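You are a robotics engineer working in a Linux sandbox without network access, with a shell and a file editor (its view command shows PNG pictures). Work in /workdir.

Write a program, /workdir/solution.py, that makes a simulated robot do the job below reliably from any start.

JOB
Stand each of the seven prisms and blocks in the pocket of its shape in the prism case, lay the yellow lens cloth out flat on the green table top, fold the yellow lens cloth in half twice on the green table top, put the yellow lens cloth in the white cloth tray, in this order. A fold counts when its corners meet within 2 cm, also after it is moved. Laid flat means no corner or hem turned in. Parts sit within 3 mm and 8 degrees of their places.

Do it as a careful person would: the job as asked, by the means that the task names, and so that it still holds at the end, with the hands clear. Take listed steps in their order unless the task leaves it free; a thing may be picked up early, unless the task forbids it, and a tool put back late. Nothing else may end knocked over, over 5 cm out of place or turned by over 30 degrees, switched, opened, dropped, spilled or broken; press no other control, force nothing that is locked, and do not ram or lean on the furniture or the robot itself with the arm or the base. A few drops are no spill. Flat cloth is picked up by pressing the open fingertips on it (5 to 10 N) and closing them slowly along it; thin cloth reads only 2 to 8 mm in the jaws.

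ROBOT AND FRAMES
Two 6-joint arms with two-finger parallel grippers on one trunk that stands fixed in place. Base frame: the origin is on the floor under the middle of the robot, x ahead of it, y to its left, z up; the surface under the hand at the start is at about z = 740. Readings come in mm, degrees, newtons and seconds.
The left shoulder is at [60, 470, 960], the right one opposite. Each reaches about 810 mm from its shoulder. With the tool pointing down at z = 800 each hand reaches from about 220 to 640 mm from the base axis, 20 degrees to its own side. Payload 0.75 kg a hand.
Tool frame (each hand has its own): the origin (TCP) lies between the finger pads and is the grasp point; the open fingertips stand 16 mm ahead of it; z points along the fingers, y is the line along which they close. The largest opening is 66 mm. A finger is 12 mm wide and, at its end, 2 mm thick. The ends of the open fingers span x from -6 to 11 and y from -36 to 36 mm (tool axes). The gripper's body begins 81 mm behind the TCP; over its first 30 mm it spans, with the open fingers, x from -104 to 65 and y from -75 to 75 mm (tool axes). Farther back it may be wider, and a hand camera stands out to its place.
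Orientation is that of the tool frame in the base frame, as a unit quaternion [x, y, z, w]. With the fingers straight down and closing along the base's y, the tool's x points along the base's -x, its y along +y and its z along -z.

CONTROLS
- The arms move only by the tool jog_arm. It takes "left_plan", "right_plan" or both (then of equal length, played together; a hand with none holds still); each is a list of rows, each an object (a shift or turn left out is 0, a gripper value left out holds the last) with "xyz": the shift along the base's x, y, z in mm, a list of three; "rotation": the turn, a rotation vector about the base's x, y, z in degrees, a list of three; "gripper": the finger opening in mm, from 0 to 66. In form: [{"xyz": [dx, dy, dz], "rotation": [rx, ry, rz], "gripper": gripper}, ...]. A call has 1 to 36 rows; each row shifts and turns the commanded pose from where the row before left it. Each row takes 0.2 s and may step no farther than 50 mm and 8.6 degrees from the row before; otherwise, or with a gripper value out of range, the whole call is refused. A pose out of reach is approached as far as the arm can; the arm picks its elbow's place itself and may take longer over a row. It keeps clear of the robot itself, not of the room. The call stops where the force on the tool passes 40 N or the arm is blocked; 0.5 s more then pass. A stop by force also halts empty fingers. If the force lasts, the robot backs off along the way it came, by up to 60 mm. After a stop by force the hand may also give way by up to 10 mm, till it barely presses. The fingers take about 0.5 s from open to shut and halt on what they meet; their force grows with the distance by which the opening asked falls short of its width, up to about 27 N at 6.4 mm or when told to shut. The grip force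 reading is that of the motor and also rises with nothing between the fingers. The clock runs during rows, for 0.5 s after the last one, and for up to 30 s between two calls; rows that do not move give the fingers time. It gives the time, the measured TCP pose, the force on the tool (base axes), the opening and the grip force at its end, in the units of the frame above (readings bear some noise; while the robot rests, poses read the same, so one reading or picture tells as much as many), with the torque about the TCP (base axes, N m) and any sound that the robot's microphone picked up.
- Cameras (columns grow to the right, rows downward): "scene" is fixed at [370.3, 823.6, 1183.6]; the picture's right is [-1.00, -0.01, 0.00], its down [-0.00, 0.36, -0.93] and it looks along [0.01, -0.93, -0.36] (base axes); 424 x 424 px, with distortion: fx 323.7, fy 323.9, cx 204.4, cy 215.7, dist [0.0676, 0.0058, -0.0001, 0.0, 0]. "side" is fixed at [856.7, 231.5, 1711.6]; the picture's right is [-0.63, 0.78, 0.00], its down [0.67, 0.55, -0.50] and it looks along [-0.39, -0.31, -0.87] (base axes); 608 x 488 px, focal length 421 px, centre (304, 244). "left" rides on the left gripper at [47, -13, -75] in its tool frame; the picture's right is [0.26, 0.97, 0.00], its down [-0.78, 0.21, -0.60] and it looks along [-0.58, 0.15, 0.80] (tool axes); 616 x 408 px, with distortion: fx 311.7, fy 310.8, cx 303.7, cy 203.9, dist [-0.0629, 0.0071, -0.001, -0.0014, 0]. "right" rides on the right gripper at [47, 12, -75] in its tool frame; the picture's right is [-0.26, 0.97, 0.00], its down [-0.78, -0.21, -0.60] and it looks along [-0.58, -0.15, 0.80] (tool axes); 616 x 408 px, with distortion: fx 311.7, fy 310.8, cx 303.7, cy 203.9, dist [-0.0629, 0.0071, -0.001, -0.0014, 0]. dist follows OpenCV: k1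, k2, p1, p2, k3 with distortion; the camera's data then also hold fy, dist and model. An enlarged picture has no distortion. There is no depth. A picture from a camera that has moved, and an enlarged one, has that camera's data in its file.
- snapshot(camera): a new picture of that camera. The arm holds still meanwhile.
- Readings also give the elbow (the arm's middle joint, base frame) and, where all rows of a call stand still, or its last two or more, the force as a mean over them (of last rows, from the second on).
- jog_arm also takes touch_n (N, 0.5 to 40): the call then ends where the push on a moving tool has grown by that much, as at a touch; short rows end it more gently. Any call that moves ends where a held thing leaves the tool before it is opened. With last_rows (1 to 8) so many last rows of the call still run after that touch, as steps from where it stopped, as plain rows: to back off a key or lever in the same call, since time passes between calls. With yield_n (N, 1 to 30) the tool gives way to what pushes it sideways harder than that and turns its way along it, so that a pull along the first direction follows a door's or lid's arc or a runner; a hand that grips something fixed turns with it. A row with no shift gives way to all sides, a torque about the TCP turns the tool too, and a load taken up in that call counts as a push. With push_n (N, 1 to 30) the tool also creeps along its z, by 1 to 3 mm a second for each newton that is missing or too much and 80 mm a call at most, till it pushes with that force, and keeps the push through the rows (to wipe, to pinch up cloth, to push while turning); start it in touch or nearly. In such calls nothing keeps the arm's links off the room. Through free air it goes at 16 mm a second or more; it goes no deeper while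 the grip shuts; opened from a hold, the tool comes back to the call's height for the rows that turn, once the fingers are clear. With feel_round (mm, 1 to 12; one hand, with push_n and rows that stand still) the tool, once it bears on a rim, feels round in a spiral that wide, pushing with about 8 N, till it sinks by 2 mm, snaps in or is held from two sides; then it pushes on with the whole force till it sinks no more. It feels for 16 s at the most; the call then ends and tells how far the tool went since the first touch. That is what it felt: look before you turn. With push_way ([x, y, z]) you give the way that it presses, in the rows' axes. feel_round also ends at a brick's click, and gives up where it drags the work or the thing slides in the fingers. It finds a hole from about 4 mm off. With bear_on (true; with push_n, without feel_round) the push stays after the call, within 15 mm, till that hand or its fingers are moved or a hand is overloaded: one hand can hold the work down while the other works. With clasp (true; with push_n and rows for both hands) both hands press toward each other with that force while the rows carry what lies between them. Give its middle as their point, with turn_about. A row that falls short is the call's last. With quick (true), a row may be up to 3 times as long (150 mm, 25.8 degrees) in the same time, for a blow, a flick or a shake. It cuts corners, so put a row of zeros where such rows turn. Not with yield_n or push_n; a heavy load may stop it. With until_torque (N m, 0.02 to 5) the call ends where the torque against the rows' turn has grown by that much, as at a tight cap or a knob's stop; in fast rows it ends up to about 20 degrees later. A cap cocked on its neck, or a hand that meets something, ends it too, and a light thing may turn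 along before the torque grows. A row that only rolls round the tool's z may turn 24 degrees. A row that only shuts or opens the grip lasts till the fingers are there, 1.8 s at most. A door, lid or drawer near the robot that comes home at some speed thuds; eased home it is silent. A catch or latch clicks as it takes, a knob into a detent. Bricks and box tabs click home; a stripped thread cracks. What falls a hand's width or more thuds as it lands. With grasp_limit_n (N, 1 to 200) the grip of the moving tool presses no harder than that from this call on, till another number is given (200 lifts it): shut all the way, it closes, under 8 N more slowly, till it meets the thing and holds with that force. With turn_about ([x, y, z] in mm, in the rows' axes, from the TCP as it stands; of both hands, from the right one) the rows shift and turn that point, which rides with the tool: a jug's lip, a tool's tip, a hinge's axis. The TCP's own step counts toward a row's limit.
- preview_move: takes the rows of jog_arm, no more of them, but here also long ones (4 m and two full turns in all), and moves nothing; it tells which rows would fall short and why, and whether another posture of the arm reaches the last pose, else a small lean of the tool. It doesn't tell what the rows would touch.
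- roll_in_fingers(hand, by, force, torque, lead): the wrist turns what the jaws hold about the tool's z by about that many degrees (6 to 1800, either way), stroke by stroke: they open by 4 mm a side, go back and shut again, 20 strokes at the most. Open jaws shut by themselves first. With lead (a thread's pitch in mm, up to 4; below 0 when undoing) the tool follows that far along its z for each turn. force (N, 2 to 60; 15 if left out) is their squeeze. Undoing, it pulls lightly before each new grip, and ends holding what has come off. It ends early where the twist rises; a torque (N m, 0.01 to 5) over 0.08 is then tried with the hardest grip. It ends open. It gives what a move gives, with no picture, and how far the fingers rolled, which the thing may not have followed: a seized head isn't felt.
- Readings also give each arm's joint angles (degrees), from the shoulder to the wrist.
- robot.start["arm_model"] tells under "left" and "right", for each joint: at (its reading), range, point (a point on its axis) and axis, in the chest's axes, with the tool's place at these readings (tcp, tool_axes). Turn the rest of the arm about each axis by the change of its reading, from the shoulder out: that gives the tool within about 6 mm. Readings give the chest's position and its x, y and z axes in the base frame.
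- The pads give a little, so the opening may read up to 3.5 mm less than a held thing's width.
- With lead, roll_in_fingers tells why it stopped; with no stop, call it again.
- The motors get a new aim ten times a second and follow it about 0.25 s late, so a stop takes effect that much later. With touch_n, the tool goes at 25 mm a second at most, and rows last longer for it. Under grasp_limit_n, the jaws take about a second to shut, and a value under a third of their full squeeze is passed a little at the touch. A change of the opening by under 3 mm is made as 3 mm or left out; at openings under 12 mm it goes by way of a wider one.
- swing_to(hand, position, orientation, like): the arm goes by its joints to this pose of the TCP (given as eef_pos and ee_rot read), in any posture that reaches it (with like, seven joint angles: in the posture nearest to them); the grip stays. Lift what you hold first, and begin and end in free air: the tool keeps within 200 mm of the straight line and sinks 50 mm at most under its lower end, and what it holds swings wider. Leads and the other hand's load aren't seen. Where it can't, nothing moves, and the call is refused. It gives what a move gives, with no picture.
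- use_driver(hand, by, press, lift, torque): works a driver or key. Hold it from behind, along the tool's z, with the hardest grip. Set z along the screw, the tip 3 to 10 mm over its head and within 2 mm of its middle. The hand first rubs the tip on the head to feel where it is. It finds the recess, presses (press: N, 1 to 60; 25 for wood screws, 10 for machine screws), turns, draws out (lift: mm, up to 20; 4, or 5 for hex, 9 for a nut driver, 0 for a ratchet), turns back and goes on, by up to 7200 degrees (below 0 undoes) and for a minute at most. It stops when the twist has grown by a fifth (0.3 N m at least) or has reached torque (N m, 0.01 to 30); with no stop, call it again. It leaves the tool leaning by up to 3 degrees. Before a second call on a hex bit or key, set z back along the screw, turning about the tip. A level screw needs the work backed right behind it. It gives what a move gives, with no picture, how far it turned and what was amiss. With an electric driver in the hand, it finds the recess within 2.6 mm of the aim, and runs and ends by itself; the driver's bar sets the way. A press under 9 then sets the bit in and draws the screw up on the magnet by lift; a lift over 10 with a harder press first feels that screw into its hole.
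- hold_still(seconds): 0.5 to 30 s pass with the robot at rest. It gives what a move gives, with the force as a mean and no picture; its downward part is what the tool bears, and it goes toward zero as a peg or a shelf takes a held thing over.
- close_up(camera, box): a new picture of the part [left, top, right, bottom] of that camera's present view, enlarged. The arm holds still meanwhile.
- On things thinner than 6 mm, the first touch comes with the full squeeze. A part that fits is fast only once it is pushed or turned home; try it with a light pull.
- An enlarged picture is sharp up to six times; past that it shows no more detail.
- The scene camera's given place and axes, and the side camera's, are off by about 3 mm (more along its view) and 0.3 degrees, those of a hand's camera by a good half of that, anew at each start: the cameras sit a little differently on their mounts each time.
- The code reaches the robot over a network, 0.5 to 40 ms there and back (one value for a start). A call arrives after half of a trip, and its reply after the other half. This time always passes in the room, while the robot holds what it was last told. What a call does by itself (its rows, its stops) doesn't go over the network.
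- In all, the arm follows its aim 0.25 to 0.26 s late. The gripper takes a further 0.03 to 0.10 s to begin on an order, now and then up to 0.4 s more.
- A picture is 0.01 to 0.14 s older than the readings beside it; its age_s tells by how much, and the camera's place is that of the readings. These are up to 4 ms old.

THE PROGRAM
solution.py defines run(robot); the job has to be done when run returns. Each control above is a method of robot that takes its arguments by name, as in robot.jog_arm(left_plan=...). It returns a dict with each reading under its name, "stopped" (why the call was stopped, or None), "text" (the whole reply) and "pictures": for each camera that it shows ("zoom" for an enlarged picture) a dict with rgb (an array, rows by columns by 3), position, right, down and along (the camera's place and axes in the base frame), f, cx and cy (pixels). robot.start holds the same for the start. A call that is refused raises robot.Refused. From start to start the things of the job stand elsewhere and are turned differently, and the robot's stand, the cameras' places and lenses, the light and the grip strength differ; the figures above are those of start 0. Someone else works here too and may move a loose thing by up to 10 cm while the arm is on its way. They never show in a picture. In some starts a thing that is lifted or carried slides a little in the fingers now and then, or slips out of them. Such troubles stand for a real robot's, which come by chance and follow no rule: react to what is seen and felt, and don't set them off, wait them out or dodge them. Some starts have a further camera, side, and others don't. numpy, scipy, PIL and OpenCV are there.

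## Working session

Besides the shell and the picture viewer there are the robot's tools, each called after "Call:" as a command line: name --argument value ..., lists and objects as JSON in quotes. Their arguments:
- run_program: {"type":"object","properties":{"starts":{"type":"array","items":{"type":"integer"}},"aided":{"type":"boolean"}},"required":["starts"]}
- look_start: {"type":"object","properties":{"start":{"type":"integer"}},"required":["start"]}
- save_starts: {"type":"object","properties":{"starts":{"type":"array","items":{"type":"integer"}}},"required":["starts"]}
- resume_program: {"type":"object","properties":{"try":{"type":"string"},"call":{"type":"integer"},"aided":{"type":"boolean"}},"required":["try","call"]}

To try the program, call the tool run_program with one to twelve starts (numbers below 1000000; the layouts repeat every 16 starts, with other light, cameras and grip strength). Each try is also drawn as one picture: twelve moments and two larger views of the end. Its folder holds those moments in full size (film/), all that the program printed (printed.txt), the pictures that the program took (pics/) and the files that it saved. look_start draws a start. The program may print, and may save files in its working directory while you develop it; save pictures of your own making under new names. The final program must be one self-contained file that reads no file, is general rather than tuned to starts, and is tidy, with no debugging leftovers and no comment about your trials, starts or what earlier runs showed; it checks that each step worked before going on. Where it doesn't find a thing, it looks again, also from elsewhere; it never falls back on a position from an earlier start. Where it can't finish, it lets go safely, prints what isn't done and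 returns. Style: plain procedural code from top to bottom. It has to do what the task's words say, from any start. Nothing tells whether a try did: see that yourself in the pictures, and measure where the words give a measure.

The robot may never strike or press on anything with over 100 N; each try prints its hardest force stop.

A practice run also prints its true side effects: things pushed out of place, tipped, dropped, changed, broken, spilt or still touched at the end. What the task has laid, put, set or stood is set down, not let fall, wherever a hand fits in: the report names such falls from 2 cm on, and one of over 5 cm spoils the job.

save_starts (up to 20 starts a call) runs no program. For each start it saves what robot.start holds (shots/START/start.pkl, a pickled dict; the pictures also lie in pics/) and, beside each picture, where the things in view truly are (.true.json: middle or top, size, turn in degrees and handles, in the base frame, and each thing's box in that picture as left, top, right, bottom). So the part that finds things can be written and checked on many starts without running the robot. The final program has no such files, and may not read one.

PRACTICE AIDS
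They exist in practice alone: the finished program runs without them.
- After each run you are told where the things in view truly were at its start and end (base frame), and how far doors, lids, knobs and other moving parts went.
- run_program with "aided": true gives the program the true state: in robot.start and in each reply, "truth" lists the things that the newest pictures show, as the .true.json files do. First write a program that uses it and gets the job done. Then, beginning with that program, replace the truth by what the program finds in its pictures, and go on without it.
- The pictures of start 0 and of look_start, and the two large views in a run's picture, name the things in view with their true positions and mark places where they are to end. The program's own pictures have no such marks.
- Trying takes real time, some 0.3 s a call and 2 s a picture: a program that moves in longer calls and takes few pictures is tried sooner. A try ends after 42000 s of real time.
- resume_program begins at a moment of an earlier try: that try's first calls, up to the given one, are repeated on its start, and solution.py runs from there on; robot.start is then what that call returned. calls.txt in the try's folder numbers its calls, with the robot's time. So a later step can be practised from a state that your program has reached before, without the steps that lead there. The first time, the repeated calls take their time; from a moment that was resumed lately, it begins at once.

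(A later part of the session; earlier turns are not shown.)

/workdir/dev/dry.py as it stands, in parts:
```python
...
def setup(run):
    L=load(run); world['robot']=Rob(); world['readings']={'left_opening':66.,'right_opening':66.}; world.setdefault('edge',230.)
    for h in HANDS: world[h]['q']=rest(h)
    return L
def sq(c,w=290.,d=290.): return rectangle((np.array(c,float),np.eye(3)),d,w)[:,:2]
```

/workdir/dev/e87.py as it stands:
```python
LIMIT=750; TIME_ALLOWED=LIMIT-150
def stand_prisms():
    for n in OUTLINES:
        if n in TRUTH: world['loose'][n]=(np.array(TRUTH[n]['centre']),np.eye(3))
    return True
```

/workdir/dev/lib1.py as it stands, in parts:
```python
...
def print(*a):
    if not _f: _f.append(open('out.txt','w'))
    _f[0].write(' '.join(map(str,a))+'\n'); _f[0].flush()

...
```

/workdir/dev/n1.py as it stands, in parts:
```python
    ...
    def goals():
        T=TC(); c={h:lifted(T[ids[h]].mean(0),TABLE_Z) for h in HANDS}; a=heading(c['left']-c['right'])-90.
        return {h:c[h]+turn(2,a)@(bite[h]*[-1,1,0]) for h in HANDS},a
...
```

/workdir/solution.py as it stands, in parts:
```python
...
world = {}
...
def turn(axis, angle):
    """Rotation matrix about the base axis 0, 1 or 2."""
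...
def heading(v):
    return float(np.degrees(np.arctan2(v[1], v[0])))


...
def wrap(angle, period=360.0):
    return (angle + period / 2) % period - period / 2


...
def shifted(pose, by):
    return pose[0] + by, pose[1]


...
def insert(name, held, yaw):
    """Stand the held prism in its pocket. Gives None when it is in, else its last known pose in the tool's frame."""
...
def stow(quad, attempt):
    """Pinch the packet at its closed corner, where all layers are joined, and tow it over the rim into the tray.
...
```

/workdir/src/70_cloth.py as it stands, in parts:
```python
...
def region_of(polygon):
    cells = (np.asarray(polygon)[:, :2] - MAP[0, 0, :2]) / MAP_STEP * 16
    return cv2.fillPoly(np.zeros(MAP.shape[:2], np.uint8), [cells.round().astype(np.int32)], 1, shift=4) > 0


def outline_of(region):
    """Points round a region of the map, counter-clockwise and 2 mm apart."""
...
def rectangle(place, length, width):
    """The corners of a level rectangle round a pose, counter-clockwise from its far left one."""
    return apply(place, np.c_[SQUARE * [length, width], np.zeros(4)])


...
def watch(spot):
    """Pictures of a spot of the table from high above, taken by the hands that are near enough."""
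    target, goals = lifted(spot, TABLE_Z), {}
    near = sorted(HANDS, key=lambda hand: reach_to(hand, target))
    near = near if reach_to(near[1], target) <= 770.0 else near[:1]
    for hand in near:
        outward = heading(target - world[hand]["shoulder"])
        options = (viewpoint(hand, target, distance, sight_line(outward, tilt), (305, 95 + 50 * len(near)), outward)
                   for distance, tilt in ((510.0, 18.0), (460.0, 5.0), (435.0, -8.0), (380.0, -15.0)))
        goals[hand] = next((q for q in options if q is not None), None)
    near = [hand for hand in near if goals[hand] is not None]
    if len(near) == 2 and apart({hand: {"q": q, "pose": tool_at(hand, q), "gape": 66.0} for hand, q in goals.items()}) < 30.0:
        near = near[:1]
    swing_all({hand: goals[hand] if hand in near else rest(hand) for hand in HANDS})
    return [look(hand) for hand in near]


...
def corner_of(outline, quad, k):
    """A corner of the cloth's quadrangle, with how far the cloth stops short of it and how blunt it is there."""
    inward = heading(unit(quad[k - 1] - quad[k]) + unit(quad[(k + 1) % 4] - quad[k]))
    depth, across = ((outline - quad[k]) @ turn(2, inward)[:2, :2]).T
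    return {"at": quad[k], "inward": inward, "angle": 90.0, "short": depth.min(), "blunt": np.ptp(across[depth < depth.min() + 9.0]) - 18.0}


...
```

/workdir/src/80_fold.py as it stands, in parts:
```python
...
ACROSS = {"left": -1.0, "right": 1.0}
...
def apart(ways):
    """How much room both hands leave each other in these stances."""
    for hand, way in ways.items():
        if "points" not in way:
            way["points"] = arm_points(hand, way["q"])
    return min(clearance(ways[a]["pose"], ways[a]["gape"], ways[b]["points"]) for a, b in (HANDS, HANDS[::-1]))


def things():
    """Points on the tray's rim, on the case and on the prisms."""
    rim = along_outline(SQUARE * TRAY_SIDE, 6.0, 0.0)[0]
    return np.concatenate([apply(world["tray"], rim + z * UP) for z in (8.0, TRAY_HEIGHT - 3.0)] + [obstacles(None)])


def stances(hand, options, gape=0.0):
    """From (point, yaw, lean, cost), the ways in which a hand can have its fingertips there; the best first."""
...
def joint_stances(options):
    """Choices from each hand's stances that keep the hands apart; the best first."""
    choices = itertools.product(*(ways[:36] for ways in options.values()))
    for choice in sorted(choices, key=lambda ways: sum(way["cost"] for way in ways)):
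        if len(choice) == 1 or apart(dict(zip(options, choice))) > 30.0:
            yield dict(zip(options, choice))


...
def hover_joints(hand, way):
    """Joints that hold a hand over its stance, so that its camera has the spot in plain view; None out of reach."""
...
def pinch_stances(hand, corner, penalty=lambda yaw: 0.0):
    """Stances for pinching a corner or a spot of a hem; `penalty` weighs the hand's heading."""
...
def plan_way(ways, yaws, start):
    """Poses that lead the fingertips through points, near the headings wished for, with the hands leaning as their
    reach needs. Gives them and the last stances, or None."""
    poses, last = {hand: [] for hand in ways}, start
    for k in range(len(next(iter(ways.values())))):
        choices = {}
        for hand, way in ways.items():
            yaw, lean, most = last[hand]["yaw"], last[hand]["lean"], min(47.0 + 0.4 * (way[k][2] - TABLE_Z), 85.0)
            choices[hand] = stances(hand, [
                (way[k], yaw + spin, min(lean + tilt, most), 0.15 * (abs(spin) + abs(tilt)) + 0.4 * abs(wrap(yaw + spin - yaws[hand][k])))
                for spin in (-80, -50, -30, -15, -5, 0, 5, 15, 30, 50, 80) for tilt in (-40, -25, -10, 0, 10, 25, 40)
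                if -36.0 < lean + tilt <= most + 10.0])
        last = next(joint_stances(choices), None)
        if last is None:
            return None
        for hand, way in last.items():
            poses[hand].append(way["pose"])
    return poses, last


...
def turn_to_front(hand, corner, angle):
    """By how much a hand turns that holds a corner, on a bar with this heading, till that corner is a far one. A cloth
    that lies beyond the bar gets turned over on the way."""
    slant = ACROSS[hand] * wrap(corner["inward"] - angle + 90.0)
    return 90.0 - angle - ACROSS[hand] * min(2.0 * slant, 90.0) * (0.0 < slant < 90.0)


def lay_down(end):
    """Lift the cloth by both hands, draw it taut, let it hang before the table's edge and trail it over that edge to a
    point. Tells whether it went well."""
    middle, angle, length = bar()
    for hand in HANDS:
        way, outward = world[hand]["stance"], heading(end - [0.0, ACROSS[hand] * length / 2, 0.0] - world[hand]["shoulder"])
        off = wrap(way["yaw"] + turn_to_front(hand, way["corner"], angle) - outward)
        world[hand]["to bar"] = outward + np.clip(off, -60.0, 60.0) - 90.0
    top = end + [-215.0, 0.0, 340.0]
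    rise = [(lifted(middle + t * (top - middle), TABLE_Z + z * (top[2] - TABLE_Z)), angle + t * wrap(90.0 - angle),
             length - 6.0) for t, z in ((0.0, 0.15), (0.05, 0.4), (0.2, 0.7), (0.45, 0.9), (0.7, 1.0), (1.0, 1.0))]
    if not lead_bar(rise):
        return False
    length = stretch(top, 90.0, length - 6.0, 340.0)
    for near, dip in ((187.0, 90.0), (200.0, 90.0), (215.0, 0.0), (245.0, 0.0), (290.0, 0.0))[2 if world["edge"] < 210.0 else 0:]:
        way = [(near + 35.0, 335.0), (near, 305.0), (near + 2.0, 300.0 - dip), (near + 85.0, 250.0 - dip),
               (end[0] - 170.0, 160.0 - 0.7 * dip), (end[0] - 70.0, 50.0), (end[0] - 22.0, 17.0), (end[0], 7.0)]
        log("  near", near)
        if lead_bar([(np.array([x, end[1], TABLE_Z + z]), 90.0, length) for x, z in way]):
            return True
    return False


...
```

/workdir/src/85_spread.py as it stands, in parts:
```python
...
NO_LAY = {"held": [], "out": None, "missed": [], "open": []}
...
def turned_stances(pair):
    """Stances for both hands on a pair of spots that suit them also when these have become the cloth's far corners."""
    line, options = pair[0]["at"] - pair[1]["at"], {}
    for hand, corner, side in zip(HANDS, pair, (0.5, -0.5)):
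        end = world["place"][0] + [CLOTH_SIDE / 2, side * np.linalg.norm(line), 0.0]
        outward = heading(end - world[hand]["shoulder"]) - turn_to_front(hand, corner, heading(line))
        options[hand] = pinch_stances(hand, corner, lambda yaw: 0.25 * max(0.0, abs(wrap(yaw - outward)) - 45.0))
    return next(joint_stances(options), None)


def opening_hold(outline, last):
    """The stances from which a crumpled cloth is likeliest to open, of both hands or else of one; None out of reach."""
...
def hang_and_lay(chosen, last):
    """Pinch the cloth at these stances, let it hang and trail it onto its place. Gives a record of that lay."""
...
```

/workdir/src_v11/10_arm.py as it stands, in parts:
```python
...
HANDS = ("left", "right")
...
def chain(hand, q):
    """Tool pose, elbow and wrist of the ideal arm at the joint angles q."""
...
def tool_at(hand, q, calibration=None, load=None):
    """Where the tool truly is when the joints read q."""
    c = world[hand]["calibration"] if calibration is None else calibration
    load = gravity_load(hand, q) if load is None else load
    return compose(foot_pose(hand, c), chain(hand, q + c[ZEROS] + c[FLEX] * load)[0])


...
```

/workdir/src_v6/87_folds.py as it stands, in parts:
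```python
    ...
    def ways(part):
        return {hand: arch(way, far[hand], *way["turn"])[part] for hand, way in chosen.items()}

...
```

```bash
cd /workdir && grep STOPPED runs/11[24]_*/out.txt runs/109_*/out.txt | grep -v "left the tool" | cut -c1-170 | head; grep -B7 -A4 -m1 "on the other arm" runs/113_start101/out.txt | cut -c1-170; echo; grep -B6 -A3  "on the other arm" runs/113_start110/out.txt | cut -c1-170 | head -50; grep -B5 -m1 "force on the tool" runs/113_start101/out.txt | cut -c1-170;  cat src/20_move.py | sed -n '/^def swing_track/,$p'
```

```text
runs/112_start78/out.txt:[287 549s] STOPPED jog_arm stopped in row 8 (right hand): the force on the tool passed its limit at 47 N (the readings are from after the stop); 
runs/112_start79/out.txt:[384 730s] STOPPED jog_arm stopped in row 10 (right hand): the force on the tool passed its limit at 50 N (the readings are from after the stop);
runs/112_start79/out.txt:[410 792s] STOPPED jog_arm stopped in row 8 (right hand): the force on the tool passed its limit at 59 N (the readings are from after the stop); 
runs/112_start80/out.txt:[310 602s] STOPPED jog_arm stopped in row 8 (right hand): the force on the tool passed its limit at 61 N (the readings are from after the stop); 
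runs/112_start81/out.txt:[267 533s] STOPPED jog_arm stopped in row 8 (right hand): the force on the tool passed its limit at 51 N (the readings are from after the stop); 
runs/109_start32/out.txt:[360 669s] STOPPED jog_arm stopped in row 8 (right hand): the force on the tool passed its limit at 48 N (the readings are from after the stop); 
runs/109_start35/out.txt:[229 445s] STOPPED jog_arm stopped in row 10 (right hand): the force on the tool passed its limit at 52 N (the readings are from after the stop);
[655 997s]  inspect {'l': ([390.0, 2.0], [392.0, 3.0], 45, 0, 11)}
[660 1006s] EARLY 3.80 2.10
[661 1007s] PINCH l 1 23 off -45 lean 0 ang 170 r 573 k0 d52 z0 open 0.00 touch [ 35. -12.] pin [ 34. -12.]
[665 1020s] pinch () -> False open 23.9 23.9
[668 1024s] SEE area 0.51 [207. 216. 157. 279.] 26.24 ([[399, 56, 741], [557, 49, 752], [462, -138, 751], [468, -173, 741]], 0.53, 766.0)
[668 1024s] CHECKPOINT w11 668
[668 1024s] CHOSE {'left': ([565.0, 77.0], 9), 'right': ([394.0, 50.0], 16)}
[669 1024s] STOPPED jog_arm stopped in row 23 (right hand): the arm was blocked (hand on the other arm); the commanded pose is now the measured one
[673 1031s]  inspect {'l': ([565.0, 77.0], [565.0, 68.0], -1, 30, 14), 'r': ([394.0, 50.0], [393.0, 50.0], -164, -30, 21)}
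[674 1031s] STOPPED jog_arm stopped in row 2 (left hand): the arm was blocked (arm near the other arm); the commanded pose is now the measured one
[678 1040s] PINCH l 1 9 off -30 lean 30 ang 118 r 645 k1 d20 z11 open 2.30 touch [28. -4.] pin [32.  2.]
[678 1040s] PINCH r 1 9 off -30 lean -30 ang 98 r 617 k0 d8 z0 open 2.10 touch [23. -5.] pin [16.  7.]

[523 832s] PINCH r 1 23 off 45 lean 15 ang 175 r 496 k3 d108 z0 open 1.60 touch [33. 13.] pin [30. 14.]
[523 832s] pinch () -> True open 2.7 1.6
[523 832s] lay_down () -> False open 2.7 1.6
[528 845s] SEE area 0.57 [219. 247. 202. 240.] 53.70 ([[357, -208, 758], [552, -231, 753], [550, -18, 741], [352, 46, 741]], 0.59, 782.0)
[528 845s] CHECKPOINT w14 528
[528 845s] CHOSE {'left': ([567.0, -9.0], 16), 'right': ([355.0, 44.0], 19)}
[529 845s] STOPPED jog_arm stopped in row 26 (right hand): the arm was blocked (hand on the other arm); the commanded pose is now the measured one
[533 852s]  inspect {'l': ([567.0, -9.0], [563.0, -16.0], -50, 40, 33), 'r': ([355.0, 44.0], [355.0, 44.0], -179, -15, 15)}
[538 863s] PINCH l 1 9 off -15 lean 40 ang 98 r 699 k2 d13 z0 open 2.70 touch [26.  2.] pin [18. 10.]
[538 863s] PINCH r 1 9 off -29 lean -15 ang 100 r 592 k3 d3 z0 open 1.80 touch [23. -6.] pin [18. -1.]
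[538 863s] pinch () -> True open 2.7 1.8
[538 863s] lay_down () -> False open 2.7 1.8
[541 871s] STOPPED jog_arm stopped in row 14 (left hand): the force on the tool passed its limit at 40 N (the readings are from after the stop) (hand on the other arm); t
[549 881s] SEE area 0.58 [217. 245. 203. 233.] 44.21 ([[358, -210, 759], [556, -225, 752], [538, 3, 746], [352, 31, 741]], 0.6, 782.0)
[549 881s] CHECKPOINT w15 549
[549 881s] CHOSE {'left': ([565.0, -2.0], 16), 'right': ([356.0, -219.0], 24)}
--
[767 1370s] FLATTEN [0 1 1 0] [0 1 1 0] []
[767 1370s] flatten () -> False open 65.7 65.5
[770 1371s] SEE area 0.92 [280. 278. 278. 281.] 14.70 ([[580, -244, 741], [295, -260, 741], [256, 21, 741], [537, 45, 741]], 0.97, 751.0)
[770 1371s] STATE 0.97 t11  | d 8 z 1 s 3 b 9 | d 2 z 1 s 0 b-1 | d12 z 1 s17 b36 | d 0 z 1 s 6 b 5 [285 292 294 285] [ 417 -113] 4
[770 1371s] CHOSE {'left': ([533.0, 42.0], 38), 'right': ([259.0, 20.0], 6)}
[775 1376s]  inspect {'l': ([533.0, 42.0], [536.0, 44.0], -13, 30, 10), 'r': ([259.0, 20.0], [261.0, 20.0], -175, 0, 13)}
[776 1376s] STOPPED jog_arm stopped in row 12 (right hand): the arm was blocked (hand on the other arm); the commanded pose is now the measured one
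[777 1379s] STOPPED jog_arm stopped in row 8 (right hand): the arm was blocked (hand on the other arm); the commanded pose is now the measured one
[777 1381s] PINCH l 1 9 off 15 lean 30 ang 105 r 638 k3 d1 z0 open 31.70 touch [0. 0.] pin [ 26. -44.]
[777 1381s] PINCH r 1 9 off -45 lean 0 ang 94 r 529 k2 d5 z0 open 31.70 touch [0. 0.] pin [171.   5.]
[780 1384s] STOPPED jog_arm stopped in row 6 (right hand): the force on the tool passed its limit at 40 N (the readings are from after the stop) (hand on the other arm); 
[786 1390s]  inspect {'l': ([536.0, 44.0], [538.0, 41.0], -13, 30, 10), 'r': ([261.0, 20.0], [261.0, 18.0], -175, 0, 13)}
[788 1391s] STOPPED jog_arm stopped in row 1 (left hand): the arm was blocked (hand on the other arm); the commanded pose is now the measured one
[788 1392s] PINCH l 1 14 off 15 lean 30 ang 105 r 642 k3 d3 z0 open 35.60 touch [0. 0.] pin [ 46. -79.]
[788 1392s] PINCH r 1 14 off -45 lean 0 ang 94 r 527 k2 d5 z0 open 36.40 touch [0. 0.] pin [161.  35.]
[796 1400s]  inspect {'l': ([538.0, 41.0], [538.0, 41.0], -13, 30, 10), 'r': ([261.0, 18.0], [260.0, 19.0], -175, 0, 13)}
[1120 1908s] PINCH l 1 9 off -30 lean 30 ang 84 r 650 k3 d10 z12 open 2.50 touch [26. -4.] pin [19.  4.]
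[1120 1908s] PINCH r 1 9 off 45 lean 15 ang 171 r 572 k0 d49 z8 open 0.00 touch [20. 15.] pin [22. 21.]
[1124 1912s]  inspect {'r': ([312.0, 45.0], [330.0, 44.0], 137, 15, 15)}
[1128 1920s] PINCH r 1 14 off 45 lean 15 ang 171 r 580 k0 d71 z3 open 0.00 touch [25. 17.] pin [25. 18.]
[1132 1925s]  inspect {'r': ([330.0, 44.0], [344.0, 43.0], 137, 15, 15)}
[1137 1930s] STOPPED jog_arm stopped in row 7 (right hand): the force on the tool passed its limit at 40 N (the readings are from after the stop); the commanded pose is n
def swing_track(hand, goal, floor, load):
    """Joints from here to the joints `goal`, arched to keep the hand above `floor`; a load is kept at that height."""
    track = np.linspace(world[hand]["q"], goal, 25)
    ends = [lowest_point(tool_at(hand, q), load=load) for q in track[[0, -1]]]
    for k, way in enumerate(track[1:-1], 1):
        least = min(floor, ends[0] + 25.0 * k, ends[1] + 25.0 * (24 - k))
        most = max(floor, ends[0] - 10.0 * k, ends[1] - 10.0 * (24 - k)) if len(load) else np.inf
        for _ in range(6):
            pose = tool_at(hand, way)
            height = lowest_point(pose, load=load)
            lack = np.clip(height, least, most) - height
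            if abs(lack) < 1.0:
                break
            way[1] -= np.degrees(lack / max(np.linalg.norm((pose[0] - world[hand]["shoulder"])[:2]), 250.0))
    return track


def swing(hand, goal, floor=TABLE_Z + 70.0, speed=45.0, grip=None, load=()):
    """Take a hand through free air to the joints `goal`. Tells whether it arrived."""
    for _ in range(2):
        follow(pace({hand: swing_track(hand, goal, floor, load)}, speed), None if grip is None else {hand: [grip]})
        if gap(tool(hand), tool_at(hand, goal))[0] < 15.0 and np.abs(world[hand]["q"] - goal).max() < 25.0:
            return True
    return False
```

```bash
cd /workdir && for r in 112_start78 112_start79 112_start80 109_start35; do grep -B2 -A2 -m1 "force on the tool" runs/$r/out.txt | cut -c1-130; echo; done; grep -n -A4 "^BODY" src/10_arm.py src/*.py | head -14 | cut -c1-200;  python3 - <<'E'
exec(open('/workdir/dev/dry.py').read())
setup('113_start110')
for L,R in (((533,42,-13,30),(259,20,-175,0)),((563,-16,-50,40),(355,44,-179,-15)),((565,68,-1,30),(393,50,-164,-30))):
    w={h:stances(h,[(np.array([p[0],p[1],740.]),p[2],p[3],0)],32.)[0] for h,p in zip(HANDS,(L,R))}
    hv={h:dict(q=hover_joints(h,w[h]),gape=66.) for h in HANDS}
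    for h in HANDS: hv[h]['pose']=tool_at(h,hv[h]['q'])
    print(apart(w),apart(hv),[np.round(chain(h,w[h]['q'])[1:]).tolist() for h in HANDS])
E
```

```text
[279 538s]  fold {'l': (-135, 40, (30, 40), 32), 'r': (135, 15, (30, 15), 7)}
[282 543s]  inspect {'l': ([263.0, -32.0], [261.0, -34.0], -135, 40, 32), 'r': ([258.0, -171.0], [259.0, -166.0], 135, 15, 7)}
[287 549s] STOPPED jog_arm stopped in row 8 (right hand): the force on the tool passed its limit at 47 N (the readings are from af
[288 553s] PINCH l 2 13 off 0 lean 40 ang 90 r 542 k3 d134 z5 open 2.30 touch [35. -5.] pin [36. -8.]
[288 553s] PINCH r 2 13 off 0 lean 15 ang 90 r 363 k3 d4 z5 open 2.00 touch [34.  2.] pin [32.  3.]

[376 720s]  fold {'l': (-145, 15, (30, 30), 26), 'r': (140, 30, (30, 30), 17)}
[379 725s]  inspect {'l': ([248.0, -45.0], [251.0, -53.0], -145, 15, 26), 'r': ([265.0, -197.0], [265.0, -198.0], 140, 30, 17)}
[384 730s] STOPPED jog_arm stopped in row 10 (right hand): the force on the tool passed its limit at 50 N (the readings are from a
[385 736s] PINCH l 2 13 off -15 lean 15 ang 90 r 557 k1 d123 z3 open 2.00 touch [33. -8.] pin [ 32. -10.]
[385 736s] PINCH r 2 13 off 0 lean 30 ang 90 r 340 k2 d13 z8 open 1.70 touch [35.  3.] pin [22.  4.]

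[302 591s]  fold {'l': (-133, 40, (15, 40), 36), 'r': (137, 15, (30, 15), 11)}
[305 596s]  inspect {'l': ([247.0, -54.0], [252.0, -62.0], -133, 40, 36), 'r': ([249.0, -199.0], [253.0, -196.0], 137, 15, 11)}
[310 602s] STOPPED jog_arm stopped in row 8 (right hand): the force on the tool passed its limit at 61 N (the readings are from af
[311 606s] PINCH l 2 14 off 0 lean 40 ang 90 r 565 k3 d137 z0 open 2.30 touch [38. -5.] pin [ 36. -10.]
[311 606s] PINCH r 2 14 off 0 lean 15 ang 90 r 335 k3 d4 z0 open 2.30 touch [37.  1.] pin [27.  3.]

[221 434s]  fold {'l': (-137, 30, (30, 40), 23), 'r': (150, 15, (30, 15), 12)}
[224 439s]  inspect {'l': ([275.0, 23.0], [279.0, 14.0], -137, 30, 23), 'r': ([273.0, -140.0], [276.0, -133.0], 150, 15, 12)}
[229 445s] STOPPED jog_arm stopped in row 10 (right hand): the force on the tool passed its limit at 52 N (the readings are from a
[230 450s] PINCH l 2 13 off 0 lean 30 ang 90 r 505 k1 d120 z0 open 2.70 touch [35. -3.] pin [36. -7.]
[230 450s] PINCH r 2 13 off 15 lean 15 ang 90 r 400 k0 d6 z6 open 1.70 touch [34.  8.] pin [26.  6.]

src/20_move.py:137:BODY = np.array([[[0, 0, -95], [33, 77, 16]], [[42, 0, -89], [23, 25, 11]],
src/20_move.py-138-                 [[-75, 0, -118], [40, 27, 22]], [[0, 0, -175], [42, 45, 65]]], float)
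src/20_move.py-139-
src/20_move.py-140-
src/20_move.py-141-def box_corners(centre, half):
--
src/20_move.py:150:BODY_CORNERS = np.concatenate([box_corners(*box) for box in BODY])
src/20_move.py-151-
src/20_move.py-152-
src/20_move.py-153-def lowest_point(pose, gape=66.0, load=()):
src/20_move.py-154-    """Height of the lowest point of the hand and of the points `load` (tool frame) that it carries."""
66.44390242423862 0.0 [[[255.0, 263.0, 1073.0], [435.0, 71.0, 930.0]], [[159.0, -220.0, 1107.0], [255.0, 22.0, 958.0]]]
36.00825841900362 1.481295342141646 [[[279.0, 273.0, 1042.0], [480.0, 93.0, 909.0]], [[181.0, -208.0, 1063.0], [297.0, 45.0, 952.0]]]
35.41770936795115 0.0 [[[269.0, 267.0, 1053.0], [465.0, 76.0, 930.0]], [[179.0, -214.0, 1078.0], [289.0, 24.0, 932.0]]]
```

```bash
cd /workdir && python3 - <<'E'
import sys; sys.path.insert(0,'dev'); from ed import F
F('src/80_fold.py').rep('''def things():''','''def apart_at(joints):
    return apart({hand: {"q": q, "pose": tool_at(hand, q), "gape": 66.0} for hand, q in joints.items()})


def things():''')
F('src/70_cloth.py').rep('''apart({hand: {"q": q, "pose": tool_at(hand, q), "gape": 66.0} for hand, q in goals.items()}) < 30.0''','apart_at(goals) < 30.0')
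F('src/85_spread.py').rep('''    return next(joint_stances(options), None)''','''    return next((ways for ways in joint_stances(options) if apart_at({hand: ways[hand]["hover"] for hand in HANDS}) > 40.0), None)''')
E
sed -i 's/^LIMIT=750; TIME_ALLOWED=LIMIT-150/LIMIT=1500; TIME_ALLOWED=LIMIT-150/' dev/e87.py; dev/mk.sh dev/cj.py dev/e86.py dev/e87.py; python3 dev/names.py solution.py; python3 - <<'E' 2>&1 | tail -20 | cut -c1-200
exec(open('/workdir/dev/dry.py').read())
L=setup('114_start104')
def rel(*a): pass
q=sq((410,-100,740),145.,290.); o=outline_of(region_of(q))
cs=[dict(corner_of(o,q,k),doubt=k) for k in (3,2)]
t=time.time(); ch=opening_hold(o,dict(NO_LAY,open=cs)); print({h:(w['corner']['at'],w['yaw'],w['lean'],w['cost']) for h,w in ch.items()},time.time()-t)
def pinch(ch,first=0):
    for h,w in ch.items(): world[h]['q']=w['q']; world[h]['stance']=w; world['readings'][h+'_opening']=2.
    return True
print(hang_and_lay(ch,NO_LAY))
for run in ('114_start99','114_start108','112_start80'):
    setup(run); world['tray']=shifted(world['tray'],[0,-420-world['tray'][0][1],0]) if run[2]=='4' else world['tray']
    print(stow(rectangle((np.array([510,-90.,740]),turn(2,5)),145,145)[:,:2],0),world['right']['stance']['yaw'],world['right']['stance']['lean'],world['right']['q'])
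E
```

```text
{'left': (array([ 265. , -172.5]), -90.00000000000009, 30, np.float64(26.52747123673911)), 'right': (array([ 555. , -172.5]), 1.1368683772161603e-13, 0, np.float64(62.14101795272826))} 0.1062047481536
       near 187.0
       near 200.0
       near 215.0
       near 245.0
       near 290.0
{'held': [], 'out': None, 'missed': [], 'open': []}
      stow (-100, -15, 30) [ -0.  12.  34.  60.  85.  93.  99. 106. 113. 123. 143. 162. 162.]
True 55.0 -5 [ -1.36  14.68 120.81  -3.33  46.82 -49.57]
      stow (-100, 0, 29) [ -0.  12.  34.  60.  85.  82.  95. 110. 125. 138. 159. 180. 180.]
True 75.0 0 [ -1.29  16.45 117.62   0.44  46.7  -74.7 ]
      stow (-100, -15, 29) [ -0.  12.  34.  60.  85.  89. 100. 114. 126. 139. 160. 180. 180.]
True 75.0 5 [ -7.65  18.08 115.8    5.84  45.77 -84.61]
```

```bash
cd /workdir && python3 - <<'E' 2>&1 | tail -20 | cut -c1-200
exec(open('/workdir/dev/dry.py').read())
def pinch(ch,first=0):
    for h,w in ch.items(): world[h]['q']=w['q']; world[h]['stance']=w; world['readings'][h+'_opening']=2.
    return True
for run,y in (('114_start99',-100),('113_start98',-115),('114_start100',-100)):
    L=setup(run)
    q=sq((410,y,740),145.,290.); o=outline_of(region_of(q))
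    cs=[dict(corner_of(o,q,k),doubt=k) for k in (3,2)]
    t=time.time(); ch=opening_hold(o,dict(NO_LAY,open=cs)); print({h:(w['corner']['at'],round(w['yaw']),w['lean'],round(w['cost'])) for h,w in ch.items()},time.time()-t)
    print(hang_and_lay(ch,NO_LAY),[world[h]['stance']['yaw'] for h in HANDS])
E
```

```text
{'left': (array([ 265. , -172.5]), -90, 30, 30), 'right': (array([ 555. , -172.5]), -105, -30, 20)} 0.134385347366333
   !! no track right [ 342. -137. 1097.]
{'held': [], 'out': None, 'missed': [], 'open': []} [-95.00000000000009, -279.9999999999999]
{'left': (array([ 265. , -187.5]), -90, 40, 38), 'right': (array([ 555. , -187.5]), -105, -30, 20)} 0.12937450408935547
   !! no track right [ 312. -287. 1097.]
{'held': [], 'out': None, 'missed': [], 'open': []} [-95.00000000000009, -274.9999999999999]
{'left': (array([ 265. , -172.5]), -90, 30, 27), 'right': (array([ 555. , -172.5]), -105, -30, 21)} 0.1277027130126953
   !! no track right [ 342. -253. 1097.]
{'held': [], 'out': None, 'missed': [], 'open': []} [-85.00000000000009, -274.9999999999999]
```

```bash
cd /workdir && python3 - <<'E'
import sys; sys.path.insert(0,'dev'); from ed import F
F('src/80_fold.py').rep('return 90.0 - angle - ACROSS','return wrap(90.0 - angle) - ACROSS')
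F('src/80_fold.py').rep('off = wrap(way["yaw"] + turn_to_front(hand, way["corner"], angle) - outward)','off = wrap(way["yaw"] - outward) + turn_to_front(hand, way["corner"], angle)')
F('src/80_fold.py').rep('''            choices[hand] = stances(hand, [
''','''            found = stances(hand, [
''')
F('src/80_fold.py').rep('''                if -36.0 < lean + tilt <= most + 10.0])
''','''                if -36.0 < lean + tilt <= most + 10.0])
            choices[hand] = [stance for stance in found if abs(stance["q"][5] - last[hand]["q"][5]) < 170.0]
''')
F('src/85_spread.py').rep('''        outward = heading(end - world[hand]["shoulder"]) - turn_to_front(hand, corner, heading(line))
        options[hand] = pinch_stances(hand, corner, lambda yaw: 0.25 * max(0.0, abs(wrap(yaw - outward)) - 45.0))
''','''        outward, spin = heading(end - world[hand]["shoulder"]), turn_to_front(hand, corner, heading(line))
        options[hand] = pinch_stances(hand, corner, lambda yaw: 0.25 * max(0.0, abs(wrap(yaw - outward) + spin) - 45.0))
''')
E
python3 - <<'E' 2>&1 | tail -20 | cut -c1-200
exec(open('/workdir/dev/dry.py').read())
def pinch(ch,first=0):
    for h,w in ch.items(): world[h]['q']=w['q']; world[h]['stance']=w; world['readings'][h+'_opening']=2.
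    return True
for run,y in (('114_start99',-100),('113_start98',-115),('114_start100',-100)):
    L=setup(run)
    for q,ks in ((sq((410,y,740),145.,290.),(3,2)),(sq(world['place'][0]),(1,2)),(sq(world['place'][0]),(0,3)),(sq(world['place'][0]),(0,1))):
        o=outline_of(region_of(q))
        cs=[dict(corner_of(o,q,k),doubt=k) for k in ks]
        t=time.time(); ch=opening_hold(o,dict(NO_LAY,open=cs)); print({h[0]:(w['corner']['at'].round().tolist(),round(w['yaw']),w['lean'],round(w['cost'])) for h,w in ch.items()},end='')
        log=lambda *a:0; print(hang_and_lay(ch,NO_LAY)['out'] is not None,[round(world[h]['stance']['yaw']) for h in HANDS])
E
dev/mk.sh dev/cj.py dev/e86.py dev/e87.py; python3 dev/names.py solution.py
```

```text
{'l': ([265.0, -172.0], -90, 30, 30), 'r': ([555.0, -172.0], -180, 0, 23)}True [-90, -360]
{'l': ([275.0, 145.0], -135, 0, 9), 'r': ([275.0, -145.0], 135, 0, 8)}True [-45, 45]
{'l': ([565.0, 145.0], -45, 15, 0), 'r': ([565.0, -145.0], 45, 15, 1)}True [-45, 45]
{'l': ([565.0, 145.0], -180, -15, 24), 'r': ([275.0, 145.0], 90, 30, 20)}True [0, 90]
{'l': ([265.0, -188.0], -90, 40, 38), 'r': ([555.0, -188.0], 90, 15, 22)}True [-85, -40]
{'l': ([245.0, -5.0], -150, 15, 4), 'r': ([245.0, -295.0], 150, 15, 25)}True [-60, 60]
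{'l': ([535.0, -5.0], -45, 30, 11), 'r': ([535.0, -295.0], 60, 15, 3)}True [-45, 60]
{'l': ([245.0, -5.0], 30, -15, 11), 'r': ([535.0, -5.0], 90, 40, 30)}True [-60, 0]
{'l': ([265.0, -172.0], -90, 30, 27), 'r': ([555.0, -172.0], 90, 15, 23)}True [-75, -35]
{'l': ([275.0, 30.0], -135, 15, 2), 'r': ([275.0, -260.0], 90, -15, 13)}True [-45, 0]
{'l': ([565.0, 30.0], -45, 30, 13), 'r': ([565.0, -260.0], 45, 15, 2)}True [-45, 45]
{'l': ([565.0, 30.0], 165, -30, 39), 'r': ([275.0, 30.0], 45, 0, 4)}   !! no track left [ 342.   37. 1097.]
True [340, 45]
```

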